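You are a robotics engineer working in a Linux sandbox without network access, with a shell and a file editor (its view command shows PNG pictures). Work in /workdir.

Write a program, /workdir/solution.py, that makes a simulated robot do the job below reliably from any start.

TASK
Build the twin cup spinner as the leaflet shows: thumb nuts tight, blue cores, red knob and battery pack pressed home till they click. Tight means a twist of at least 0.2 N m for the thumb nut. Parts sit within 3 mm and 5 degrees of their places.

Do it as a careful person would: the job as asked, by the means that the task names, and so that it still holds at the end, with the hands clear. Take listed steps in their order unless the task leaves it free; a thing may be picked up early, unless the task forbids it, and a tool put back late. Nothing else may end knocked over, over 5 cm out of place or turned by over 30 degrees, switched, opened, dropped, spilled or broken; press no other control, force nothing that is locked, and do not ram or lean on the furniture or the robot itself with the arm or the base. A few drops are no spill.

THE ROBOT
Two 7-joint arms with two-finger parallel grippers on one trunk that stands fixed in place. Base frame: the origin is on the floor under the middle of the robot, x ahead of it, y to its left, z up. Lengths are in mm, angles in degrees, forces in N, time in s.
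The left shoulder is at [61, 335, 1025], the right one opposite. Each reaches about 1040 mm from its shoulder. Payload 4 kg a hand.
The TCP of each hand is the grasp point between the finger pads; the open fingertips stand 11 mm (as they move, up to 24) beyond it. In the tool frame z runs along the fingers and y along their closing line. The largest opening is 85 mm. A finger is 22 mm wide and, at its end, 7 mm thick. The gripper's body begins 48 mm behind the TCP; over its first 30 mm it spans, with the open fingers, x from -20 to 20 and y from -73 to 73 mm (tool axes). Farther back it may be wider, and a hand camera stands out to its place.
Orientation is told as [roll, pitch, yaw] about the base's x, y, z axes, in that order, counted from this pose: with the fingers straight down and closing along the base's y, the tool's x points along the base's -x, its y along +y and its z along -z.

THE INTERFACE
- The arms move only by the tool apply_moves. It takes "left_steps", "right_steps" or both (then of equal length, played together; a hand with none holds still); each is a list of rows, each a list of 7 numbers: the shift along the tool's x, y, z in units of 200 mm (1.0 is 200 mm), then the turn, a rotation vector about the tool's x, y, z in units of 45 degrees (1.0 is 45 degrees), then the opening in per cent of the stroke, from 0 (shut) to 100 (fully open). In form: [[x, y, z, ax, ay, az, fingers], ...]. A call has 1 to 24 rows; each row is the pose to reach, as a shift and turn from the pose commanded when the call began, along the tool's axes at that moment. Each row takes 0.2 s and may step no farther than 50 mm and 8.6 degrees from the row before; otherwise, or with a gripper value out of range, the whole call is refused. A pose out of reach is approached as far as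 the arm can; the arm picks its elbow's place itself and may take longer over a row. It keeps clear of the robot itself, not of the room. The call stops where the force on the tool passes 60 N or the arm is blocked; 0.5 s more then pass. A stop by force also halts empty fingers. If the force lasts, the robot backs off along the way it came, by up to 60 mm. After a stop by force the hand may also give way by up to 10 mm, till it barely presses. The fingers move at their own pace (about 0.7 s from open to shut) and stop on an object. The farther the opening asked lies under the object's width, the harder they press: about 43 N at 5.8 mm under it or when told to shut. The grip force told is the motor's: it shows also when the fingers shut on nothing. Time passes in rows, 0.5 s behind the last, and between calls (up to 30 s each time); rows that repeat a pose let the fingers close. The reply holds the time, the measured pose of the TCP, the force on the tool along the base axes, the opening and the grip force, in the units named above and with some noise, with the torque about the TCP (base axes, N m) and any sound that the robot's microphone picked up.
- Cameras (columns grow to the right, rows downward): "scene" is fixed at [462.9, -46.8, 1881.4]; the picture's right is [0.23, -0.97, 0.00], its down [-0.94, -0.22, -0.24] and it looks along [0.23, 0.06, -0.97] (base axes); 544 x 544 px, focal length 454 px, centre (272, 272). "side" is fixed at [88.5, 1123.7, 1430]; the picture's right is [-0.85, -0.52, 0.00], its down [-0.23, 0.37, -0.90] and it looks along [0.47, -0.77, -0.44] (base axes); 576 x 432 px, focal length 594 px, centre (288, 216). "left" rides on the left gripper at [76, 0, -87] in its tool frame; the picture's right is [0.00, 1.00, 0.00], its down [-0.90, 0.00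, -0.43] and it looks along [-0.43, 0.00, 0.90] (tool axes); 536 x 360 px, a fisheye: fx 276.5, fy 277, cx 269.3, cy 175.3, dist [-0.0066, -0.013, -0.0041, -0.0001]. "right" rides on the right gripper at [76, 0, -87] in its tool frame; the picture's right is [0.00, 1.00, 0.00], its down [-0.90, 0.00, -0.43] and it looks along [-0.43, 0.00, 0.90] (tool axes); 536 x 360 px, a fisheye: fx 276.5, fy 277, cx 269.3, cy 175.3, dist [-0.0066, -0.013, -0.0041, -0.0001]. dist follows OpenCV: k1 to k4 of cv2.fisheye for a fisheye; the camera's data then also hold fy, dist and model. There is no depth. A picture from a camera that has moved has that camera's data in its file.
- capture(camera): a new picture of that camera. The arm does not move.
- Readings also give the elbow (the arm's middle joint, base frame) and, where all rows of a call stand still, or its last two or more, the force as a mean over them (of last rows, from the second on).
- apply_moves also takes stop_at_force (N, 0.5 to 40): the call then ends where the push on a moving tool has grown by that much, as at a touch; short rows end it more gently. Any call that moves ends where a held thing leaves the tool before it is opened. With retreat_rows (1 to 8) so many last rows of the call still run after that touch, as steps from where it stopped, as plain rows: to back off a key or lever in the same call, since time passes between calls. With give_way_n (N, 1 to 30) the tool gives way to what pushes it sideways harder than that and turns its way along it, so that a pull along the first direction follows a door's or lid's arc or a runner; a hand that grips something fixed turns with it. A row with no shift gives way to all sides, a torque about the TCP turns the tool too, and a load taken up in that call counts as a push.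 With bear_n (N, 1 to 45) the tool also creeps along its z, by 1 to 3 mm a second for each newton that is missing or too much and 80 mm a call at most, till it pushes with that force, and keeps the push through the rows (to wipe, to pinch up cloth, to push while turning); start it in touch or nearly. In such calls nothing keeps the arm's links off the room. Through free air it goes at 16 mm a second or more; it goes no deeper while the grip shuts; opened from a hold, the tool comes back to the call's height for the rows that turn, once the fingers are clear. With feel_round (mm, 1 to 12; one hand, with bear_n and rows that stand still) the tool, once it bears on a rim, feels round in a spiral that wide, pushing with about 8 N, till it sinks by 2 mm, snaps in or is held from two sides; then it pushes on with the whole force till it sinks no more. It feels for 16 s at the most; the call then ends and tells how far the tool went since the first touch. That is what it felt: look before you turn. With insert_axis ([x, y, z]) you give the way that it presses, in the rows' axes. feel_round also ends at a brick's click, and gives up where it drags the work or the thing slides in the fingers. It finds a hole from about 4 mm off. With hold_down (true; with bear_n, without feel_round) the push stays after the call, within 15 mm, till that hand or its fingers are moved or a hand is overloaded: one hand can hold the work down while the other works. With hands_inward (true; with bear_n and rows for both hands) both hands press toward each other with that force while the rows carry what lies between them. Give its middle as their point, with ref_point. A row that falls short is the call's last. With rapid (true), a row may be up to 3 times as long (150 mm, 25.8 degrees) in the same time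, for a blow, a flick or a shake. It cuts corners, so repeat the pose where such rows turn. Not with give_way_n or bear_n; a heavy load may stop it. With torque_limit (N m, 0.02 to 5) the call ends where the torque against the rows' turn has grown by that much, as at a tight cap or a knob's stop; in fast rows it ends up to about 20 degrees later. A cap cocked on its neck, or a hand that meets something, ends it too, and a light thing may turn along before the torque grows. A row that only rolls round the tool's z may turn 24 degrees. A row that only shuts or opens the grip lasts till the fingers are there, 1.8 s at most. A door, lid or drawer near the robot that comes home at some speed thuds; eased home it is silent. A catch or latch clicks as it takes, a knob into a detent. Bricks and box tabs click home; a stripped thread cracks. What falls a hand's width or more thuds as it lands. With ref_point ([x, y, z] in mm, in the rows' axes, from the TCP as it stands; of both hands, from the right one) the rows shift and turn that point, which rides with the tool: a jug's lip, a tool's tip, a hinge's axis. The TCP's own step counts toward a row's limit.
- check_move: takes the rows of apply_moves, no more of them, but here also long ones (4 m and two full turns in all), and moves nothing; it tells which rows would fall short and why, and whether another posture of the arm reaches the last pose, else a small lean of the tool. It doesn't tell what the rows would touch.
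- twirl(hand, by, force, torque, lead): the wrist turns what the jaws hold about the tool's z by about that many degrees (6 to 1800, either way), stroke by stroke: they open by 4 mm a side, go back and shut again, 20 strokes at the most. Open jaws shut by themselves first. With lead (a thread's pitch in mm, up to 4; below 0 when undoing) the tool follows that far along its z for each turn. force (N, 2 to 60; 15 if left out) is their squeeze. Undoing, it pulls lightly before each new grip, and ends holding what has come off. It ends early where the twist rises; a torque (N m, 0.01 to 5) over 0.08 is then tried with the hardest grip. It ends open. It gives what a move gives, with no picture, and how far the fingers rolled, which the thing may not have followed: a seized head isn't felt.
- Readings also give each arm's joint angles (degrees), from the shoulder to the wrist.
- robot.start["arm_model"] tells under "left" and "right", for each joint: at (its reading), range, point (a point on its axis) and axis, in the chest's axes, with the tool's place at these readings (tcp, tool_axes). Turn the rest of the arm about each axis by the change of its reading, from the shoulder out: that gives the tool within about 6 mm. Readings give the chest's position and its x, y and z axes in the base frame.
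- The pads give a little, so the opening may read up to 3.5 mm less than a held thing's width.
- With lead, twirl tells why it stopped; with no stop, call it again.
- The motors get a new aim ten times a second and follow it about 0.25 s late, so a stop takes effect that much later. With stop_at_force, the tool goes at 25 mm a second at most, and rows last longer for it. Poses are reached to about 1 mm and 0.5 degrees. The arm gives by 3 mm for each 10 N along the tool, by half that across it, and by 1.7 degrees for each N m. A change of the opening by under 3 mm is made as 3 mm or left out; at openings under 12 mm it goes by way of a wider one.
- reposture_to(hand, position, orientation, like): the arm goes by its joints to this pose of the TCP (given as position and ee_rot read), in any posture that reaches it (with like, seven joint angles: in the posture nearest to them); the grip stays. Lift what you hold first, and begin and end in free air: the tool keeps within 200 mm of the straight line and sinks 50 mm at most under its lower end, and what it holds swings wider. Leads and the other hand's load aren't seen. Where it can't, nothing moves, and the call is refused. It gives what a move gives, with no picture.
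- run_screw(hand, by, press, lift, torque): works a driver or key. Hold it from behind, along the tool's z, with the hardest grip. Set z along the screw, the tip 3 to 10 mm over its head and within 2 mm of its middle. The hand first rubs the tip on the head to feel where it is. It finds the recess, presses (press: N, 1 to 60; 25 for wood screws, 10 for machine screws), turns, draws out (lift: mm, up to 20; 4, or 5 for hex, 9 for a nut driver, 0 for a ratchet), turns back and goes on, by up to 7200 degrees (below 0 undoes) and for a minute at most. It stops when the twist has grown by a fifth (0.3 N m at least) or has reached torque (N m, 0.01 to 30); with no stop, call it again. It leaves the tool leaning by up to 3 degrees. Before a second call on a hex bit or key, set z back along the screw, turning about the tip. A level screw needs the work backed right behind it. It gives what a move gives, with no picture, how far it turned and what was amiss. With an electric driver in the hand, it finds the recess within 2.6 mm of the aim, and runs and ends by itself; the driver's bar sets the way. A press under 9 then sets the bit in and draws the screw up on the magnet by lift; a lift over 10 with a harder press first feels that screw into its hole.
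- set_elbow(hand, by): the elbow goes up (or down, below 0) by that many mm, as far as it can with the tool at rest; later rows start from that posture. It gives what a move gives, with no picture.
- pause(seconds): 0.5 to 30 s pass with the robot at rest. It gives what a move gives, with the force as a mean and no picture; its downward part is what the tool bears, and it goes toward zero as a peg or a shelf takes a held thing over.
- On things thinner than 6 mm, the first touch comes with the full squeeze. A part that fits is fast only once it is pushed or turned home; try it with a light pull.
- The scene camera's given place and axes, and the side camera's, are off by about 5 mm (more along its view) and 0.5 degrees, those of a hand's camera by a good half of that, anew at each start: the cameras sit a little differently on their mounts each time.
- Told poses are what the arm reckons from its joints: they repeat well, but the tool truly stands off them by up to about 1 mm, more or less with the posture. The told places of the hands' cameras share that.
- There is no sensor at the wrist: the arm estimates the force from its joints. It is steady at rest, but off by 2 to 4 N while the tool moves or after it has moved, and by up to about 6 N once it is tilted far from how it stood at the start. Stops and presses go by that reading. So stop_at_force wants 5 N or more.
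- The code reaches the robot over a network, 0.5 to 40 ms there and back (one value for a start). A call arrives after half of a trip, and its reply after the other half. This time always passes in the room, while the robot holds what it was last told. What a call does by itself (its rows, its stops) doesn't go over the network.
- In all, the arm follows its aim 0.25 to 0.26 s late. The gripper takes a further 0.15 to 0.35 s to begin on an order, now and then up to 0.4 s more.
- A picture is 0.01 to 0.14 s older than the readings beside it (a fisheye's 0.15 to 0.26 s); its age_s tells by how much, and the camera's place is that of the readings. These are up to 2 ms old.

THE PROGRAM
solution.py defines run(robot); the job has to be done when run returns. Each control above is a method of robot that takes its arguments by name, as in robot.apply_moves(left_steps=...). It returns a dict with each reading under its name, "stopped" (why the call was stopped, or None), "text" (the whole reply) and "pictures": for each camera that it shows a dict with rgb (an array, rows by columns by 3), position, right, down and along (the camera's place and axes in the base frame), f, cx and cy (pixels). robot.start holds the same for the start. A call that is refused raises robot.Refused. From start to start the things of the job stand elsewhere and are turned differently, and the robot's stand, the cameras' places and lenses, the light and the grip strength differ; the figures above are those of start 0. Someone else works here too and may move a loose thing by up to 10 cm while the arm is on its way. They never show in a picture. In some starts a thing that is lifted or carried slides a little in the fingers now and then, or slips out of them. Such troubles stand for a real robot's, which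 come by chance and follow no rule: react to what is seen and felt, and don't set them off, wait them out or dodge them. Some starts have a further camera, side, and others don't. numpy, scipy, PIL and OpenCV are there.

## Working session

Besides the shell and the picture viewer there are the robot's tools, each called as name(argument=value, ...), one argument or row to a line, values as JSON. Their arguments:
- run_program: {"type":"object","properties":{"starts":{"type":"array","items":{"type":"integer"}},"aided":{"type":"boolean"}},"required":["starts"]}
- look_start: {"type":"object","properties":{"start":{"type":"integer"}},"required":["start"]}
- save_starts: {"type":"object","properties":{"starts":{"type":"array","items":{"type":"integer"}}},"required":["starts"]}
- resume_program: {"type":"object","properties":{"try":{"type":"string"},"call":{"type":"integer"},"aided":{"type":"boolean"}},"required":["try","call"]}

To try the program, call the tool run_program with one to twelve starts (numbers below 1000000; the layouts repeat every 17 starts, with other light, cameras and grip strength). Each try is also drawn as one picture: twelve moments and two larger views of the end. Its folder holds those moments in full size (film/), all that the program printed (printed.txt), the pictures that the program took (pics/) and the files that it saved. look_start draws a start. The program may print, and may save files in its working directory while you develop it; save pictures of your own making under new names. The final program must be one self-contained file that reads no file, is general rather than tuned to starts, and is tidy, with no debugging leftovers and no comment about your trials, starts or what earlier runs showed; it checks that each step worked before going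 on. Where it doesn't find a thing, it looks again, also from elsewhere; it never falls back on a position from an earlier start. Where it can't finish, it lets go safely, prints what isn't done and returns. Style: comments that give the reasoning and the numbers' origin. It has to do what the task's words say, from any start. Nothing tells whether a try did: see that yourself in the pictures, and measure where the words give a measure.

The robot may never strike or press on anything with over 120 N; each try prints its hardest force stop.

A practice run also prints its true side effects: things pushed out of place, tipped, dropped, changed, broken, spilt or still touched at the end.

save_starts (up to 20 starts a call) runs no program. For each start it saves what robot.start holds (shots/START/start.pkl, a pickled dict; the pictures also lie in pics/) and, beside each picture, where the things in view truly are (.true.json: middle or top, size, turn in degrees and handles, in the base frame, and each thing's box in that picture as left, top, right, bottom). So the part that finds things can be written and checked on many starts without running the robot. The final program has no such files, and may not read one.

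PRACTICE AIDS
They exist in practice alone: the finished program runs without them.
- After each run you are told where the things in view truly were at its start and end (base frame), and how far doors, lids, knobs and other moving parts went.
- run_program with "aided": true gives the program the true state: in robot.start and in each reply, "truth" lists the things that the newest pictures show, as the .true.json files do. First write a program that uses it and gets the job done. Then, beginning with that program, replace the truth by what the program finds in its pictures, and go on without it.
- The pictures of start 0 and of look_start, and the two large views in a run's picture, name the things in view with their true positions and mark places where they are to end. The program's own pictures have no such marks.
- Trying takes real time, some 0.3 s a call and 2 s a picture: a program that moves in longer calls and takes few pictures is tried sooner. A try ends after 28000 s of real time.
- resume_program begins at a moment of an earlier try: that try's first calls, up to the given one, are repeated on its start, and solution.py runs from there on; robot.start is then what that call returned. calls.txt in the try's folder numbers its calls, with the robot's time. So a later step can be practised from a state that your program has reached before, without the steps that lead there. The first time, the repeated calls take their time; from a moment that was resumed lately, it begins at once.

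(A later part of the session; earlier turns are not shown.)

```bash
cd /workdir && cat src/a_geometry.py src/b_shapes.py
```

```text
import contextlib
import functools
import itertools

import cv2
import numpy as np
from numpy.linalg import inv as inverse
from scipy.spatial import cKDTree
from scipy.spatial.transform import Rotation

X, Y, Z = np.eye(3)


class Trouble(Exception):
    """A step did not go as it should."""


# ---------------------------------------------------------------- geometry
# Millimetres and degrees throughout; a pose is a 4 x 4 matrix.

def turn(vector):
    return Rotation.from_rotvec(np.asarray(vector, float), degrees=True).as_matrix()


def turn_vector(matrix):
    return Rotation.from_matrix(matrix[:3, :3]).as_rotvec(degrees=True)


def pose(place=(0, 0, 0), axes=None, yaw=0.0):
    out = np.eye(4)
    out[:3, :3] = turn(Z * yaw) if axes is None else axes
    out[:3, 3] = place
    return out


def carry(frame, points):
    return np.asarray(points, float) @ frame[:3, :3].T + frame[:3, 3]


def shifted(frame, by):
    return pose(frame[:3, 3] + by, frame[:3, :3])


def unit(vectors):
    vectors = np.asarray(vectors, float)
    return vectors / np.maximum(np.linalg.norm(vectors, axis=-1, keepdims=True), 1e-9)


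def length(vector):
    return float(np.linalg.norm(vector))


def bearing(vector):
    return float(np.degrees(np.arctan2(vector[1], vector[0])))


def angle_between(a, b):
    return float(np.degrees(np.arccos(np.clip(unit(a) @ unit(b), -1, 1))))


def wrapped(angle):
    return (angle + 180.0) % 360.0 - 180.0


def spread(low, high, step):
    return np.linspace(low, high, int(np.ceil((high - low) / step - 1e-6)) + 1)


class Shape:
    """A rigid thing in its own axes: boxes and rods that fill it, and the edges that a picture shows.

    An edge sample is a point, its tangent, a radius and an outward direction. With a radius the
    sample lies on the axis of a round surface, whose outline depends on the viewpoint.
    """

    def __init__(self, step=3.0):
        self.step = step
        self.boxes, self.rods = [], []
        self.edges = np.zeros((0, 10))
        self.tint = None  # a mix of a picture's channels; if set, only the border of that colour is fitted

    def _add(self, points, tangents, radius=0.0, outward=(0, 0, 0)):
        rows = np.zeros((len(points), 10))
        rows[:, :3], rows[:, 3:6], rows[:, 6], rows[:, 7:] = points, tangents, radius, outward
        self.edges = np.vstack([self.edges, rows])

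    def line(self, start, end, radius=0.0, outward=(0, 0, 0)):
        start, end = np.array(start, float), np.array(end, float)
        count = max(1, int(length(end - start) / self.step + 0.37))
        share = (np.arange(count)[:, None] + 0.5) / count
        self._add(start + (end - start) * share, unit(end - start), radius, outward)

    def ring(self, axis, centre, radius):
        count = max(12, int(2 * np.pi * radius / self.step))
        angle = np.arange(count)[:, None] * 2 * np.pi / count
        a, b = np.eye(3)[(axis + 1) % 3], np.eye(3)[(axis + 2) % 3]
        self._add(np.add(centre, radius * (np.cos(angle) * a + np.sin(angle) * b)),
                  np.cos(angle) * b - np.sin(angle) * a)

    def prism(self, corners, depth):
        """The edges of a flat outline drawn out along the vector depth."""
        corners = np.array(corners, float)
        for a, b in zip(corners, np.roll(corners, 1, axis=0)):
            self.line(a, b)
            self.line(a + depth, b + depth)
            self.line(a, a + depth)

    def box(self, low, high, edges=True, rounding=0.0):
        low, high = np.minimum(low, high), np.maximum(low, high)
        centre, half = (low + high) / 2, (high - low) / 2
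        self.boxes.append((centre, half, rounding))
        for axis, a, b in itertools.product(range(3), (-1, 1), (-1, 1)) if edges else ():
            corner = np.roll([0, a, b], axis)
            middle = centre + corner * (half - rounding)
            along = np.eye(3)[axis] * (half[axis] - rounding)
            self.line(middle - along, middle + along, rounding, unit(corner))

    def rod(self, axis, start, span, radius, edges=True, rims=(0, 1)):
        start = np.array(start, float)
        along = np.eye(3)[axis] * span
        self.rods.append((axis, start + along / 2, radius, abs(span) / 2))
        if edges:
            self.line(start, start + along, radius)
            for end in rims:
                self.ring(axis, start + along * end, radius)

    def fence(self, centre, inner, wall, height, edges=True):
        """Four walls that stand on centre round an opening with the half sides inner."""
        centre = np.array(centre, float)
        outer = np.add(inner, wall)
        for side in (-1, 1):
            self.box(centre + [side * inner[0], -outer[1], 0], centre + [side * outer[0], outer[1], height], False)
            self.box(centre + [-outer[0], side * inner[1], 0], centre + [outer[0], side * outer[1], height], False)
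        for a, b in (inner, outer) if edges else ():
            self.prism(centre + [[a, b, 0], [-a, b, 0], [-a, -b, 0], [a, -b, 0]], Z * height)

    def corners(self):
        """The outermost points of all the solids."""
        signs = np.array(list(itertools.product((-1, 1), repeat=3)))
        out = [c + h * signs for c, h, _ in self.boxes]
        angle = np.arange(16) * np.pi / 8
        for axis, c, r, h in self.rods:
            rim = [np.stack([np.full(16, end), r * np.cos(angle), r * np.sin(angle)], 1) for end in (-h, h)]
            out.append(c + np.roll(np.vstack(rim), axis, axis=1))
        return np.vstack(out)

    def skin(self):
        """Points all over the surface, closer together on small solids."""
        points = []
        for c, h, _ in self.boxes:
            step = np.clip(np.sort(h)[1] / 2, 4, 14)
            grid = np.stack(np.meshgrid(*[spread(-e, e, step) for e in h]), -1).reshape(-1, 3)
            points.append(c + grid[(np.abs(grid) > h - 1e-6).any(axis=1)])
        for axis, c, r, h in self.rods:
            step = np.clip(r / 2, 4, 14)
            along, angle = np.meshgrid(spread(-h, h, step), spread(0, 2 * np.pi, min(step / r, 0.8)))
            grid = np.stack([along, r * np.cos(angle), r * np.sin(angle)], -1).reshape(-1, 3)
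            points.append(c + np.roll(np.vstack([grid, [[h, 0, 0], [-h, 0, 0]]]), axis, axis=1))
        return np.vstack(points)

    def distance(self, points):
        """Signed distance of each point from the shape."""
        best = np.full(len(points), np.inf)
        beyond = [np.abs(points - c) - h for c, h, _ in self.boxes]
        for axis, c, r, h in self.rods:
            q = np.roll(points - c, -axis, axis=1)
            beyond.append(np.stack([np.abs(q[:, 0]) - h, np.hypot(q[:, 1], q[:, 2]) - r], 1))
        for q in beyond:
            outside = np.maximum(q, 0)
            best = np.minimum(best, np.sqrt((outside * outside).sum(1)) + np.minimum(q.max(1), 0))
        return best

    def hides(self, eye, points, grow):
        """Which points the shape, grown by that much, covers from the eye (one for all, or one for each)."""
        ray = np.ascontiguousarray((points - eye).T, np.float32)
        ray[np.abs(ray) < 1e-6] = 1e-6
        eye = np.ascontiguousarray(np.atleast_2d(eye).T, np.float32)
        hidden = np.zeros(len(points), bool)
        for c, h, rounding in self.boxes:
            middle = (np.float32(c[:, None]) - eye) / ray
            half = np.float32(np.maximum(h + grow - 0.3 * rounding, 0.1)[:, None]) / np.abs(ray)
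            hidden |= np.maximum((middle - half).max(0), 0) < np.minimum((middle + half).min(0), 1)
        for axis, c, r, h in self.rods:
            o, i, j = np.float32(c[:, None]) - eye, (axis + 1) % 3, (axis + 2) % 3
            level, depth = o[axis] / ray[axis], float(h + grow) / np.abs(ray[axis])
            square = ray[i] ** 2 + ray[j] ** 2
            middle = (ray[i] * o[i] + ray[j] * o[j]) / square
            miss = (ray[i] * o[j] - ray[j] * o[i]) ** 2 / square
            half = np.sqrt(np.maximum(float(r + grow) ** 2 - miss, 0) / square)
            hidden |= (np.maximum(np.maximum(level - depth, middle - half), 0)
                       < np.minimum(np.minimum(level + depth, middle + half), 1))
        return hidden


class Body:
    """A shape at a pose in the robot's base frame."""

    def __init__(self, kind, shape, frame):
        self.kind, self.shape, self.frame = kind, shape, np.array(frame, float)
        self.views = []  # the pictures in which it was found
        self.low, self.high = shape.corners.min(0), shape.corners.max(0)
        self.middle, self.radius = (self.low + self.high) / 2, length(self.high - self.low) / 2

    @property
    def place(self):
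        return self.frame[:3, 3]

    @property
    def centre(self):
        return carry(self.frame, self.middle)

    @property
    def corners(self):
        return carry(self.frame, self.shape.corners)

    @property
    def skin(self):
        return carry(self.frame, self.shape.skin)

    def at(self, frame):
        return Body(self.kind, self.shape, frame)

    def gap(self, points, most=30.0):
        """The least distance to the points, told exactly up to most."""
        local = carry(inverse(self.frame), points)
        local = local[((local > self.low - most) & (local < self.high + most)).all(1)]
        return min(most, self.shape.distance(local).min()) if len(local) else most


# ---------------------------------------------------------------- the parts
# Sizes are as measured in hand-camera pictures. Every part has the axes that the base has once the part is
# fitted: x runs from the pans to the motor, z up, and the base's origin is the middle of the plate's top.

TABLE_TOP, TRAY_THICKNESS, PLATE_THICKNESS = 740.0, 8.0, 16.3
BLOCK_X, STUD_Y, STUD_TOP = (-35.0, 45.0), 76.0, 84.3
ARBOR_X, ARBOR_Y, ARBOR_Z = -22.8, 45.0, 51.9
PAN_X, MOTOR_X, BATTERY_XY, GUARD_X = -103.9, 116.0, (126.0, -66.9), 75.4
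BLOCK_TOP, BAR_TOP, MOTOR_TOP, SOCKET_TOP = 60.3, 68.2, 73.8, 11.0


def mirrored(half, x):
    """A profile in the plane at x, made of one half (y, z) and its mirror image."""
    return [(x, y, z) for y, z in half] + [(x, -y, z) for y, z in half[::-1]]


def make_shapes():
    s = {kind: Shape(step) for kind, step in dict(
        plate=6, base=4, pan=2, block=4, arbor=3, bar=4, nut=1.7, gear=2.2, core=2.5, battery=2, motor=2.2,
        knob=1.7, guard=4, tray=8).items()}
    s["plate"].box([-158.9, -98.9, -PLATE_THICKNESS], [158.9, 98.9, 0], False)
    corners = np.array([[1, 1, 0], [-1, 1, 0], [-1, -1, 0], [1, -1, 0]]) * [158.9, 98.9, 0]
    for a, b in zip(corners, np.roll(corners, 1, axis=0)):
        s["plate"].line(a, b)
    s["base"].fence([MOTOR_X, 0, 0], (21.65, 21.65), 3.85, SOCKET_TOP)
    s["base"].fence([*BATTERY_XY, 0], (16.6, 24.6), 3.0, SOCKET_TOP)
    # A pan's thin rim shows two edges a millimetre apart, so it is fitted by the border of its magenta.
    s["pan"].tint = np.array([0, 1.5, -1])
    for half in ([49.6, 21, 0], [43.8, 26.8, 0], [47.5, 24.7, 0]):
        s["pan"].box(np.negative(half), half + 3 * Z, False)
    for z, x, radius in ((0, 43, 6.6), (17.9, 42.2, 7.7)):
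        angles = np.radians([quarter + step for quarter in range(0, 360, 90) for step in (0, 30, 60, 90)])
        rim = np.repeat([[x, 20.2, z], [-x, 20.2, z], [-x, -20.2, z], [x, -20.2, z]], 4, 0)
        rim[:, :2] += radius * np.stack([np.cos(angles), np.sin(angles)], 1)
        for a, b in zip(rim, np.roll(rim, 1, axis=0)):
            s["pan"].line(a, b)
    s["block"].box([-6.9, -87.8, 0], [6.9, 87.8, 43.8], False)
    s["block"].box([-6.9, -36.35, 0], [6.9, 36.35, BLOCK_TOP], False)
    s["block"].prism(mirrored([(87.8, 0), (87.8, BLOCK_TOP), (53.65, BLOCK_TOP), (53.65, 43.8), (36.35, 43.8),
                               (36.35, BLOCK_TOP)], -6.9), X * 13.8)
    s["bar"].box([-6.95, -87.85, 0], [6.95, 87.85, 7.7])
    s["guard"].box([-12.9, -95.8, 86.2], [12.9, 95.8, 89.4], False)
    s["guard"].box([-6.7, -19.6, 89.4], [6.7, 19.6, 105])
    s["guard"].prism(mirrored([(80, 86.2), (80, 0), (95.8, 0), (95.8, 89.4)], -12.9), X * 25.8)
    for side in (-1, 1):
        for x in BLOCK_X:
            s["base"].rod(2, [x, side * STUD_Y, 0], STUD_TOP - 1.7, 2.85, rims=(1,))
        s["base"].rod(2, [GUARD_X, side * 88, 0], 16, 2.85, rims=(1,))
        s["base"].fence([PAN_X, side * ARBOR_Y, 0], (50.45, 28.55), 3.5, 2.8)
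        s["pan"].box([-44.5, side * 26, 3], [44.5, side * 27.9, 18], False)
        s["pan"].box([side * 48, -22.5, 3], [side * 49.9, 22.5, 18], False)
        for end in (-1, 1):
            s["pan"].rod(2, [end * 45.8, side * 23.8, 3], 15, 2.5, False)
        s["block"].box([-6.9, side * 53.65, 0], [6.9, side * 87.8, BLOCK_TOP], False)
        s["block"].ring(2, [0, side * STUD_Y, BLOCK_TOP], 3.5)
        s["bar"].ring(2, [0, side * STUD_Y, 7.7], 3.4)
        s["guard"].box([-12.9, side * 80, 0], [12.9, side * 95.8, 89.4], False)
    s["arbor"].rod(0, [-110.2, 0, 0], 220.4, 7.9, rims=(1,))
    s["arbor"].rod(0, [-112.8, 0, 0], 3, 6.2, False)
    s["arbor"].ring(0, [-112.8, 0, 0], 6.2)
    for x, thickness in ((-1.4, 3.8), (57, 3.8), (83, 2)):
        s["arbor"].rod(0, [x - thickness / 2, 0, 0], thickness, 11.75)
    s["nut"].rod(2, [0, 0, 0], 4, 6.5, rims=(0,))
    s["nut"].rod(2, [0, 0, 4], 9.9, 12.8)
    s["gear"].rod(0, [0, 0, 0], 9.9, 31.4)
    s["gear"].rod(0, [9.9, 0, 0], 14.1, 12.95)
    for end in (0, 1):
        s["nut"].ring(2, [0, 0, 13.9 * end], 3.0)
        s["gear"].ring(0, [24 * end, 0, 0], 8.05)
    s["core"].rod(0, [-54.3, 0, 0], 52.2, 27.95)
    for x, radius in ((0, 26), (-59.9, 23.4)):
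        s["core"].rod(0, [x, 0, 0], 6 if x else -3, radius, False)
        s["core"].ring(0, [x, 0, 0], radius)
    s["core"].ring(0, [0, 0, 0], 9.7)
    s["battery"].box([-15.9, -23.8, 0], [15.9, 23.8, 39.6], rounding=1.5)
    for x in (-15.9, 15.9):
        s["battery"].line([x, -20, 30.8], [x, 20, 30.8])
    s["motor"].box([-20.8, -20.8, 0], [20.8, 20.8, MOTOR_TOP], rounding=2.6)
    s["motor"].rod(2, [0, 0, MOTOR_TOP], 11.4, 2.85, rims=(1,))
    s["motor"].rod(0, [-43.4, 0, ARBOR_Z], 22.6, 2.85, rims=())
    s["motor"].rod(0, [-53.2, 0, ARBOR_Z], 9.8, 16.4)
    s["knob"].rod(2, [0, 0, 0], 8, 12.7, rims=(0,))
    s["knob"].rod(2, [0, 0, 8], 7.3, 11.9, rims=(1,))
    s["knob"].ring(2, [0, 0, 0], 3.0)
    s["tray"].box([-165, -130, -TRAY_THICKNESS], [165, 130, 0])
    return s


def blocks(*corners):
    """A shape of plain boxes, each given by two opposite corners."""
    shape = Shape()
    for low, high in corners:
        shape.box(low, high, False)
    return shape


SHAPES = make_shapes()
# The trays' cradles, in the axes of the part that each holds.
CRADLES = {
    "core": blocks(([-18, -31, -43.4], [-10, 31, -16]), ([-50, -31, -43.4], [-42, 31, -16])),
    "gear": blocks(([-4, -34, -47.6], [14, 34, -16])),
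    "arbor": blocks(([26, -13, -23.3], [34, 13, -1]), ([-89, -13, -23.3], [-81, 13, -1])),
    "bar": blocks(([-19, -54, -10], [19, -46, 0]), ([-19, 46, -10], [19, 54, 0])),
}
ROUND = {"arbor": 0, "gear": 0, "core": 0, "nut": 2, "knob": 2, "stud": 2}  # the axis that each is round about
TWOFOLD = ("pan", "block", "bar", "battery", "guard", "tray")  # the same after half a turn about z
WIDEST = 85.1


def tip_reach(opening):
    """How far the fingertips stand beyond the TCP: they swing on 57.5 mm links, and stand at 11 mm when open."""
    return np.sqrt(57.5 ** 2 - (opening / 2 - 5.7) ** 2) - 33.0


@functools.lru_cache(maxsize=None)
def hand_shape(opening, whole=False):
    """The gripper in the tool's axes at an opening in whole mm; whole adds the cameras and the wrist."""
    s, tip, half, shut = Shape(), tip_reach(opening), opening / 2 + 0.15, 1 - opening / WIDEST
    knuckle = [62.1 - 6.6 * shut ** 2, -87.6 + 23.8 * shut]  # where the outer link meets its crank
    for side in (-1, 1):
        s.box([-11, side * half, tip - 38], [11, side * (half + 6.8), tip - (0 if whole else 3)], False)
        if not whole:
            s.box([-8.5, side * half, tip - 4], [8.5, side * (half + 6.8), tip], False)
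        s.box([-8, side * (half + 6), tip - 38], [8, side * (half + 14), tip - 11], False)
        s.box([-19.5, side * (half + 1), tip - 62], [19.5, side * (half + 15), tip - 41], False)
        s.box([-14, side * half, tip - 62], [14, side * (half + 32), tip - 43], False)
        s.box([-19.5, side * min(half, 8), -80], [19.5, side * (half + 12), tip - 55], False)
        for y, z in np.linspace([half + 25.7, tip - 51], knuckle, 4)[1:]:
            s.box([-14, side * 20, z - 8], [14, side * (y + 7), z + 10], False)
    s.box([-30, -38, -150], [30, 38, -62], False)
    if whole:
        s.box([30, -17, -128], [102, 17, -78], False)
        s.box([30, -48, -165], [82, 48, -130], False)
        s.box([-57, -24, -114], [-30, 24, -68], False)
        s.rod(2, [0, 0, -355], 270, 47, False)
    return s


def pad_edges(opening):
    """The edges of the finger pads that the hand's own camera sees."""
    s, tip, half = Shape(0.8), tip_reach(opening), opening / 2 + 0.15
    s.box([0, 0, -61], [1, 1, -60], False)
    for side in (-1, 1):
        s.line([-11, side * half, tip - 6], [-11, side * half, tip - 33])
        s.line([-6, side * half, tip], [6, side * half, tip])
        s.line([8.4, side * (half + 1.5), tip], [8.4, side * (half + 6), tip])
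        s.line([11, side * (half + 6.5), tip - 4], [11, side * (half + 6.5), tip - 10])
        s.line([11, side * (half + 1.5), tip - 37.5], [11, side * (half + 6), tip - 37.5])
    return s
```

```bash
cd /workdir && cat src/g_bench.py src/j_fetching.py
```

```text
# ---------------------------------------------------------------- the bench: what lies where, and getting about

# The hand camera is set at 25 degrees to the fingers, so with this lean it looks straight down.
LOOKING_DOWN = tool_axes(0, -25 * Y)
SURVEY = {"left": (450, 270, 90), "right": (-400, -225, -50)}


class Bench:
    """The arms and all that is known to lie on the table."""

    def __init__(self, robot):
        self.robot = robot
        self.arms = self.left, self.right = Arm(robot, "left"), Arm(robot, "right")
        self.scenery, self.loose = [], []
        self.work = [Body(kind, SHAPES[kind], np.eye(4)) for kind in ("plate", "base")]  # and the parts fitted so far
        self.doubted = []  # loose parts that have already given a false alarm
        self.clutter = np.zeros((0, 3))
        self.calibrated = False

    @property
    def known(self):
        return self.scenery + self.work + self.loose

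    def others(self, *parts):
        return [body for body in self.known if body not in parts]

    @property
    def base(self):
        return self.work[0].frame

    def set_base(self, frame):
        """Sets the work flat on the table at the frame's place and bearing."""
        change = pose([*frame[:2, 3], TABLE_TOP + PLATE_THICKNESS], yaw=bearing(frame[:3, 0])) @ inverse(self.base)
        for body in self.work:
            body.frame = change @ body.frame

    def ceiling(self):
        """The height above which the way is free: 14 mm over the guard, the tallest part, or whatever is taller."""
        held = [arm.load for arm in self.arms]
        return 14 + max([TABLE_TOP + 113] + [highest(body) for body in self.work + self.loose if body not in held])

    def raised(self, arm, frame):
        """The tool pose, lifted as far as it takes to bring the hand and its load above the ceiling."""
        low = lowest(Body("hand", hand_shape(round(min(arm.width, arm.opening)), True), frame))
        if arm.load:
            low = min(low, lowest(arm.load.at(frame @ arm.load_pose)))
        return shifted(frame, Z * max(self.ceiling() - low, 0))

    def rise(self, arm):
        if self.raised(arm, arm.frame)[2, 3] > arm.place[2] + 2:
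            arm.move(self.raised(arm, arm.frame), pace=25)

    def travel(self, arm, goal, beside=False):
        """Goes to the ceiling over the goal. The other arm makes way first, unless this one is to work beside it."""
        other = self.left if arm is self.right else self.right
        if not (beside or other.load):
            self.park(other)
        self.rise(arm)
        poses = [arm.within_reach(self.raised(arm, frame)) for frame in arm.way(self.raised(arm, goal))]
        drive({arm: bridged([arm.frame] + poses + poses[-1:])[1:]})

    def park(self, arm):
        if length(arm.place - arm.perch[:3, 3]) > 30:
            self.travel(arm, arm.perch, beside=True)

    def take_posture(self):
        """Elbows up, which keeps them off the walls, and wrists in the middle of their roll."""
        for arm in self.arms:
            arm.read(self.robot.reposture_to(hand=arm.name, position=arm.perch[:3, 3].tolist(),
                                             orientation=[0, 0, 179.9], like=[0, 20, 0, 90, 0, 70, 0]))

    def picture_table(self, offset):
        """Views of the whole table from both hands, a list for each, with the colour casts taken out."""
        cameras = []
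        for arm in self.arms:
            arm.opening, sideways, views = WIDEST, SURVEY[arm.name], []
            for x, y in [(710, y) for y in sideways] + [(560, y) for y in sideways[::-1]]:
                self.travel(arm, pose(np.add([x, y, 920], offset), LOOKING_DOWN))
                views.append(arm.look())
            arm.cast = np.median(np.vstack([view.table_hues() for view in views]), axis=0) - TABLE_TINT
            for view in views:
                view.cast = arm.cast
            cameras.append(views)
        return cameras

    def survey(self, offset):
        """Finds the table, the trays and the base, and forgets the loose parts that have moved. Returns the views."""
        cameras = self.picture_table(offset)
        views = sum(cameras, [])
        for camera in () if self.calibrated else cameras:
            seat_on_pads(camera)
        table = find_table(views)
        trays = find_boards("tray", 2, views, table)
        find_work(self.work, views, table)
        mounts = calibrate(cameras, [self.work] + [[tray] for tray in trays], [table] + trays + self.work)
        if not self.calibrated:
            self.left.mount, self.right.mount = mounts
            self.calibrated = True
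        # A wall may stand at the table's end, which is some 345 mm from a tray's middle.
        walls = [Body("wall", blocks(([0, 0, 0], [1200, 500 * side, 2000])),
                      pose([0, side * (max(side * tray.place[1] for tray in trays) + 335), 0])) for side in (-1, 1)]
        cradles = [self.moved_along(body, trays) for body in self.scenery if body.kind == "cradle"]
        self.scenery = [table] + trays + walls + cradles
        self.loose = [part for part in self.loose if self.still_there(part, views)]
        return views

    def find_loose(self, wanted, views, anyhow):
        """Looks for the wanted kinds of part, with anyhow however they lie. Tells whether all are now known."""
        for kind in LOOKS:
            for _ in range(wanted.count(kind) - sum(part.kind == kind for part in self.loose)):
                part = find(kind, views, self.known)
                if anyhow and (part is None or support(part, facing(views, part, self.known), self.known) < 0.7):
                    part = find(kind, views, self.known, anyhow=True) or part
                if part:
                    part.views = facing(views, part, self.known)
                    self.loose.append(part)
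                    self.note_cradle(part)
        self.clutter = find_clutter(views, self.known)
        return len(self.loose) >= len(wanted)

    def moved_along(self, cradle, trays):
        """The cradle, moved as its tray has been since the last survey."""
        old = min((body for body in self.scenery if body.kind == "tray"), key=lambda tray: length(tray.place - cradle.place))
        new = min(trays, key=lambda tray: length(tray.place - old.place))
        return cradle.at(nearest_twin("tray", new.frame, old.frame) @ inverse(old.frame) @ cradle.frame)

    def still_there(self, part, views):
        part.views = facing(views, part, self.known)
        lean = 0 if is_level(part) else 2
        refine([part], part.views, self.others(part), [2, 2, 0.3, lean, lean, 2])
        return support(part, part.views, self.known) > 0.62

    def note_cradle(self, part):
        above = lowest(part) - ground(part.centre[None], self.known)[0]
        if part.kind in CRADLES and abs(above - LOOKS[part.kind].cradle) < 3:
            self.scenery = [body for body in self.scenery if body.kind != "cradle" or body.gap(part.skin) > 1]
            self.scenery.append(Body("cradle", CRADLES[part.kind], part.frame))

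    def review(self, part, views):
        """Fits a loose part to fresh close views, unless its neighbours hide it. Older ones help to tell how it lies."""
        others = self.others(part)
        if len(edge_hits(part, views[-1:], others)) < 25:
            return
        seen = settle(part, views + part.views[:2], others) if len(views) == 1 else part.at(part.frame)
        lean = 0 if is_level(seen) else 2
        refine([seen], views, others, [4, 4, 0.3, lean, lean, 3], [[4, 4, 0, 0, 0, 1]])
        # The arm errs differently in each posture, and the last one is nearest to that of the grip.
        refine([seen], views[-1:], others, [0.7, 0.7, 0, 0, 0, 0], reaches=(2, 1.5))
        if shows(views[-1], seen, others):
            part.frame = seen.frame
        else:
            self.doubt(part)

    def doubt(self, part):
        """Calls for a new look at the table. If that has already shown the part in its old place, it is trusted."""
        if part not in self.doubted:
            self.doubted.append(part)
            raise Trouble(f"the {part.kind} is not where it was seen")

    def check_neighbours(self, part, view):
        """A part that has left its place nearby may now stand in the hand's way."""
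        for other in self.loose:
            if other is not part and other.gap(part.skin, 150) < 150:
                hits = edge_hits(other, [view], self.known)
                if len(hits) > 30 and hits.mean() < 0.3 and colour_share(view, other, self.known) < 0.3:
                    self.doubt(other)

    def sight_work(self, view, plays=()):
        """Fits the work to a view; plays are the freedoms that some of its parts have on their own.

        The work's height and tilt are left a little free to take up the arm's own error in this posture.
        """
        self.set_base(self.base)
        whole = Freedom([5, 5, 0.8, 0.12, 0.12, 2], self.work, [self.base] * len(self.work))
        pairs = [(view, body) for body in self.work]
        search(pairs, whole, [5, 5, 0, 0, 0, 1.5], self.known)
        fit(pairs, [whole], self.known, (3, 2))
        for play in plays:
            search([(view, part) for part, _ in play.members], play, [2 * play.sigma[0], 0, 0, 0, 0, 0], self.known)
        fit(pairs, [whole, *plays], self.known, (2, 1.5))
        if joint_support(self.work, [view], self.known) < 0.42:
            raise Trouble("the base is not where it was seen")

    def sight_load(self, arm, view):
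        """Fits the held part to a view. It can slide and swing between the pads, and hardly move across them.

        Mostly it is where it was taken, and a slip has to show clearly before it is believed; above all one
        along the line of sight, which changes nothing in the picture but the part's size.
        """
        pads, others, options = arm.frame @ pose(Z * (tip_reach(arm.width) - 10)), self.others(arm.load), []
        sideways, _, ahead = arm.frame[:3, :3].T @ (pads[:3, 3] - view.place)
        line_of_sight = pads @ pose(axes=turn(Y * np.degrees(np.arctan2(sideways, ahead))))
        for frame, slide, sink, swing, par in ((line_of_sight, 1, 0.3, 0.6, 0.45), (pads, 0.5, 6, 3, 0.55),
                                               (pads, 4, 4, 5, 0.63), (pads, 12, 12, 15, 0.66)):
            part = arm.load.at(arm.frame @ arm.taken_pose)
            slip = Freedom([slide, 0.4, sink, 0.4, swing, 0.5], [part], [frame])
            search([(view, part)], slip, [slide, 0, sink, 0, swing, 0], others)
            fit([(view, part)], [slip], others)
            options.append((evidence(part, [view], others, par), frame is pads, part))
        _, slipped, part = max(options, key=lambda option: option[0])
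        if shows(view, part, others):
            arm.note_load(part.frame, slipped)
        elif colour_share(view, arm.load, others) < 0.6:
            raise Trouble(f"the {part.kind} is not seen in the hand")

    def close_in(self, arm, goal):
        """The last stretch to a grip, slowly and ready to stop."""
        touched = arm.feel(arm.way(goal, pace=6), 10)
        if length(arm.place - goal[:3, 3]) > 3.5:
            raise Trouble("the fingers met something on their way in")
        if touched:
            arm.move(backed(arm.frame, 1.5))

    def take(self, part, plan, locate):
        """Takes hold of the part, which locate fits to fresh views on the way.

        Returns False if the part lies so much otherwise than thought that it needs a new plan.
        """
        arm, thought = plan.arm, part.at(part.frame)
        arm.opening = WIDEST
        self.travel(arm, backed(part.frame @ plan.grip, STANDOFF))
        views = [arm.look()]
        locate(part, views)
        self.check_neighbours(part, views[0])
        part.frame = nearest_twin(part.kind, part.frame, thought.frame)
        if length(part.centre - thought.centre) > 5 or length(turn_vector(inverse(part.frame) @ thought.frame)) > 8:
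            part.views = views + part.views[:1]
            return False
        arm.opening = plan.take_opening
        arm.move(backed(part.frame @ plan.grip, STANDOFF), pace=BRISK, rest=1)
        locate(part, views + [arm.look()])
        self.close_in(arm, part.frame @ plan.grip)
        arm.grip(0)
        if not plan.width - 4 < arm.width < plan.width + 2:
            raise Trouble(f"the fingers closed on {arm.width:.0f} mm, which is not the {part.kind}")
        # The pads centre the part between them; along them it sits as the hand came to stand.
        short = carry(inverse(arm.frame), (part.frame @ plan.grip)[:3, 3]) * [1, 0, 1]
        arm.load, arm.taken_at, arm.taken_width = part, arm.frame, arm.width
        arm.note_load(arm.frame @ pose(short) @ inverse(plan.grip))
        return True

    def lift(self, arm):
        """Eases the load off what it lies on, so that neither is dragged along by a quick start."""
        arm.move(shifted(arm.frame, 15 * Z), pace=5)

    def let_go(self, arm, opening):
        """Opens the fingers a little and draws them out along their length."""
        arm.load = None
        arm.grip(opening)
        arm.move(backed(arm.frame, STANDOFF), pace=10)

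    def set_down(self, arm, goal, opening):
        """Stands the held part down at goal, by touch."""
        part = arm.load
        self.travel(arm, goal @ inverse(arm.load_pose))
        self.sight_load(arm, arm.look())
        tool = nearest_twin(part.kind, goal, part.frame) @ inverse(arm.load_pose)
        arm.move(shifted(tool, 25 * Z), pace=BRISK)
        arm.feel(arm.way(shifted(tool, 4 * Z), pace=6) + [shifted(tool, z * Z) for z in spread(-3, 3, 1)[::-1]], 6)
        self.let_go(arm, opening)
        part.frame, part.views = lowered(part, self.known).frame if LOOKS[part.kind].cradle == 0 else part.frame, []


def is_level(body):
    return np.abs(body.frame[2, :3]).max() > 0.9999


def nearest_twin(kind, frame, like):
    """Among the poses that a part can't tell from frame, the one turned least from like."""
    if kind in ROUND:
        old, new = like[:3, ROUND[kind]], frame[:3, ROUND[kind]]
        return pose(frame[:3, 3], turn(unit(np.cross(old, new)) * angle_between(old, new)) @ like[:3, :3])
    return min(twins(kind, frame), key=lambda twin: length(turn_vector(inverse(twin) @ like)))


# ---------------------------------------------------------------- getting a part into a grip that serves

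def plan_fitting(bench, seat, part, others):
    way = seat.direction(bench)
    # A part that goes on sideways hides its seat unless the camera is ahead of it; the motor's pinion hides its foot.
    camera_side = bench.base[:3, 0] if seat.kind == "motor" else way * [1, 1, 0]
    return plan_carry(part, twins(seat.kind, seat.frame(bench)), seat.arms(bench), others, bench.ceiling(),
                      -way * (seat.entry + HOVER), 30, 2 * camera_side)


def free_spots(bench, part, rest, room, toward, on_plate):
    """Places where the part can stand flat with room all round, nearest to toward first; each a list of poses."""
    boards = [body for body in bench.known if body.kind in ("tray", "plate")]
    taken = [body.skin for body in bench.others(part, *boards) if body.kind not in ("table", "wall")]
    tree = cKDTree(np.vstack(taken + [bench.clutter])[:, :2])
    front = bench.scenery[0].place[0]
    grid = np.stack(np.meshgrid(spread(front + 40, 840, 12), spread(-540, 540, 12), [0]), -1).reshape(-1, 3)
    grid[:, 2] = ground(grid, boards)
    grid = grid[on_plate | (grid[:, 2] < TABLE_TOP + 12)]
    grid = grid[np.argsort(np.linalg.norm((grid - toward)[:, :2], axis=1))]
    models, fits = [], []
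    for yaw in range(0, 360, 30):
        model = part.at(pose(axes=turn(Z * yaw) @ rest))
        model.frame = shifted(model.frame, -model.centre * [1, 1, 0] - lowest(model) * Z)
        outline = np.unique(np.rint(model.skin[:, :2] / 12), axis=0) * 12
        feet = (grid[:, None] + np.pad(outline + 6 * unit(outline), [(0, 0), (0, 1)])).reshape(-1, 3)
        good = (ground(feet, boards) == feet[:, 2]) & (feet[:, 0] > front + 15)
        good[good] = tree.query(feet[good, :2], distance_upper_bound=room)[0] > room
        models.append(model)
        fits.append(good.reshape(len(grid), -1).all(1))
    fits, offered = np.array(fits).T, []
    for place, fit_at in zip(grid[fits.any(1)], fits[fits.any(1)]):
        if all(length(place - other) > 35 for other in offered):
            offered.append(place)
            yield [shifted(model.frame, place) for model, good in zip(models, fit_at) if good]


def resting_places(bench, part, rest, room, toward, on_plate):
    """Like free_spots; but a part that would roll away goes into an empty cradle."""
    if rest is UPRIGHT and ROUND.get(part.kind) == 0:
        for cradle in bench.scenery:
            if cradle.shape is CRADLES[part.kind] and all(cradle.gap(other.skin) > 3 for other in bench.loose if other is not part):
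                yield twins(part.kind, cradle.frame)
    else:
        yield from itertools.islice(free_spots(bench, part, rest, room, toward, on_plate), 25)


def plan_standing(bench, seat, part, others, enough=4):
    """A way to stand the part upright where a hand can take it anew for its seat; the best of the first few found."""
    options = []
    for goals in resting_places(bench, part, UPRIGHT, 22, seat.frame(bench)[:3, 3], True):
        first = plan_carry(part, goals, bench.arms, others, bench.ceiling(), 20 * Z)
        second = first and plan_fitting(bench, seat, part.at(first.goal), others)
        if second:
            options.append((first.cost + second.cost, first))
        if len(options) == enough:
            break
    return min(options, key=lambda option: option[0])[1] if options else None


def plan_staging(bench, seat, part):
    """A way to lay the part in the open, so turned that it can be stood upright from there."""
    others = bench.others(part)
    rests = [rest for rest in LOOKS[part.kind].rests if rest[2, 2] > -0.5]
    for rest in sorted(rests, key=lambda rest: angle_between(rest[2], part.frame[2, :3]))[:2]:
        for goals in itertools.islice(resting_places(bench, part, rest, 45, np.array([670, -100, 0]), False), 5):
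            # The hand has to come from the side of the part's top, which is easiest if that faces the robot.
            for goal in sorted(goals, key=lambda goal: goal[0, 2])[:5]:
                same = twins(part.kind, goal)
                first = plan_carry(part, same, bench.arms, others, bench.ceiling(), 20 * Z)
                if first and plan_standing(bench, seat, part.at(goal), others, 1):
                    return first
    return None


def plan_clearing(bench, part, can_do):
    """A neighbour that keeps the hand from doing something with the part, and a plan to set it aside."""
    for other in sorted(bench.loose, key=lambda body: body.gap(part.skin, 90)):
        if other is not part and other.gap(part.skin, 90) < 90 and can_do(bench.others(part, other)):
            for goals in resting_places(bench, other, UPRIGHT, 65, other.place, False):
                goals = [goal for goal in goals if other.at(goal).gap(part.skin, 90) >= 90]
                plan = goals and plan_carry(other, goals, bench.arms, bench.others(other), bench.ceiling(), 20 * Z)
                if plan:
                    return other, plan
    return None


def next_carry(bench, seat):
    """The next part to take, the plan for it, and whether that ends in the seat."""
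    parts = [part for part in bench.loose if part.kind == seat.kind]
    direct = [(part, plan_fitting(bench, seat, part, bench.others(part)), True) for part in parts]
    if any(plan for _, plan, _ in direct):
        return min((option for option in direct if option[1]), key=lambda option: option[1].cost)

    def can_lift(part, others):
        return plan_carry(part, [shifted(part.frame, 5 * Z)], bench.arms, others, bench.ceiling())

    free = [part for part in parts if can_lift(part, bench.others(part))]
    for part in free:
        plan = plan_standing(bench, seat, part, bench.others(part)) or plan_staging(bench, seat, part)
        if plan:
            return part, plan, False
    for part in parts:
        clearing = (plan_clearing(bench, part, lambda others: plan_fitting(bench, seat, part, others))
                    or plan_clearing(bench, part, lambda others: can_lift(part, others)))
        if clearing:
            return *clearing, False
    raise Trouble(f"no grip on the {seat.kind} serves" if parts else f"no {seat.kind} is to be seen")


def fetch(bench, seat):
    """Takes up a part for the seat in a grip that serves to fit it."""
    for _ in range(8):
        part, plan, final = next_carry(bench, seat)
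        if bench.take(part, plan, bench.review):
            bench.lift(plan.arm)
            if final:
                return plan
            bench.set_down(plan.arm, plan.goal, plan.release_opening)
    raise Trouble(f"the {seat.kind} could not be taken")
```

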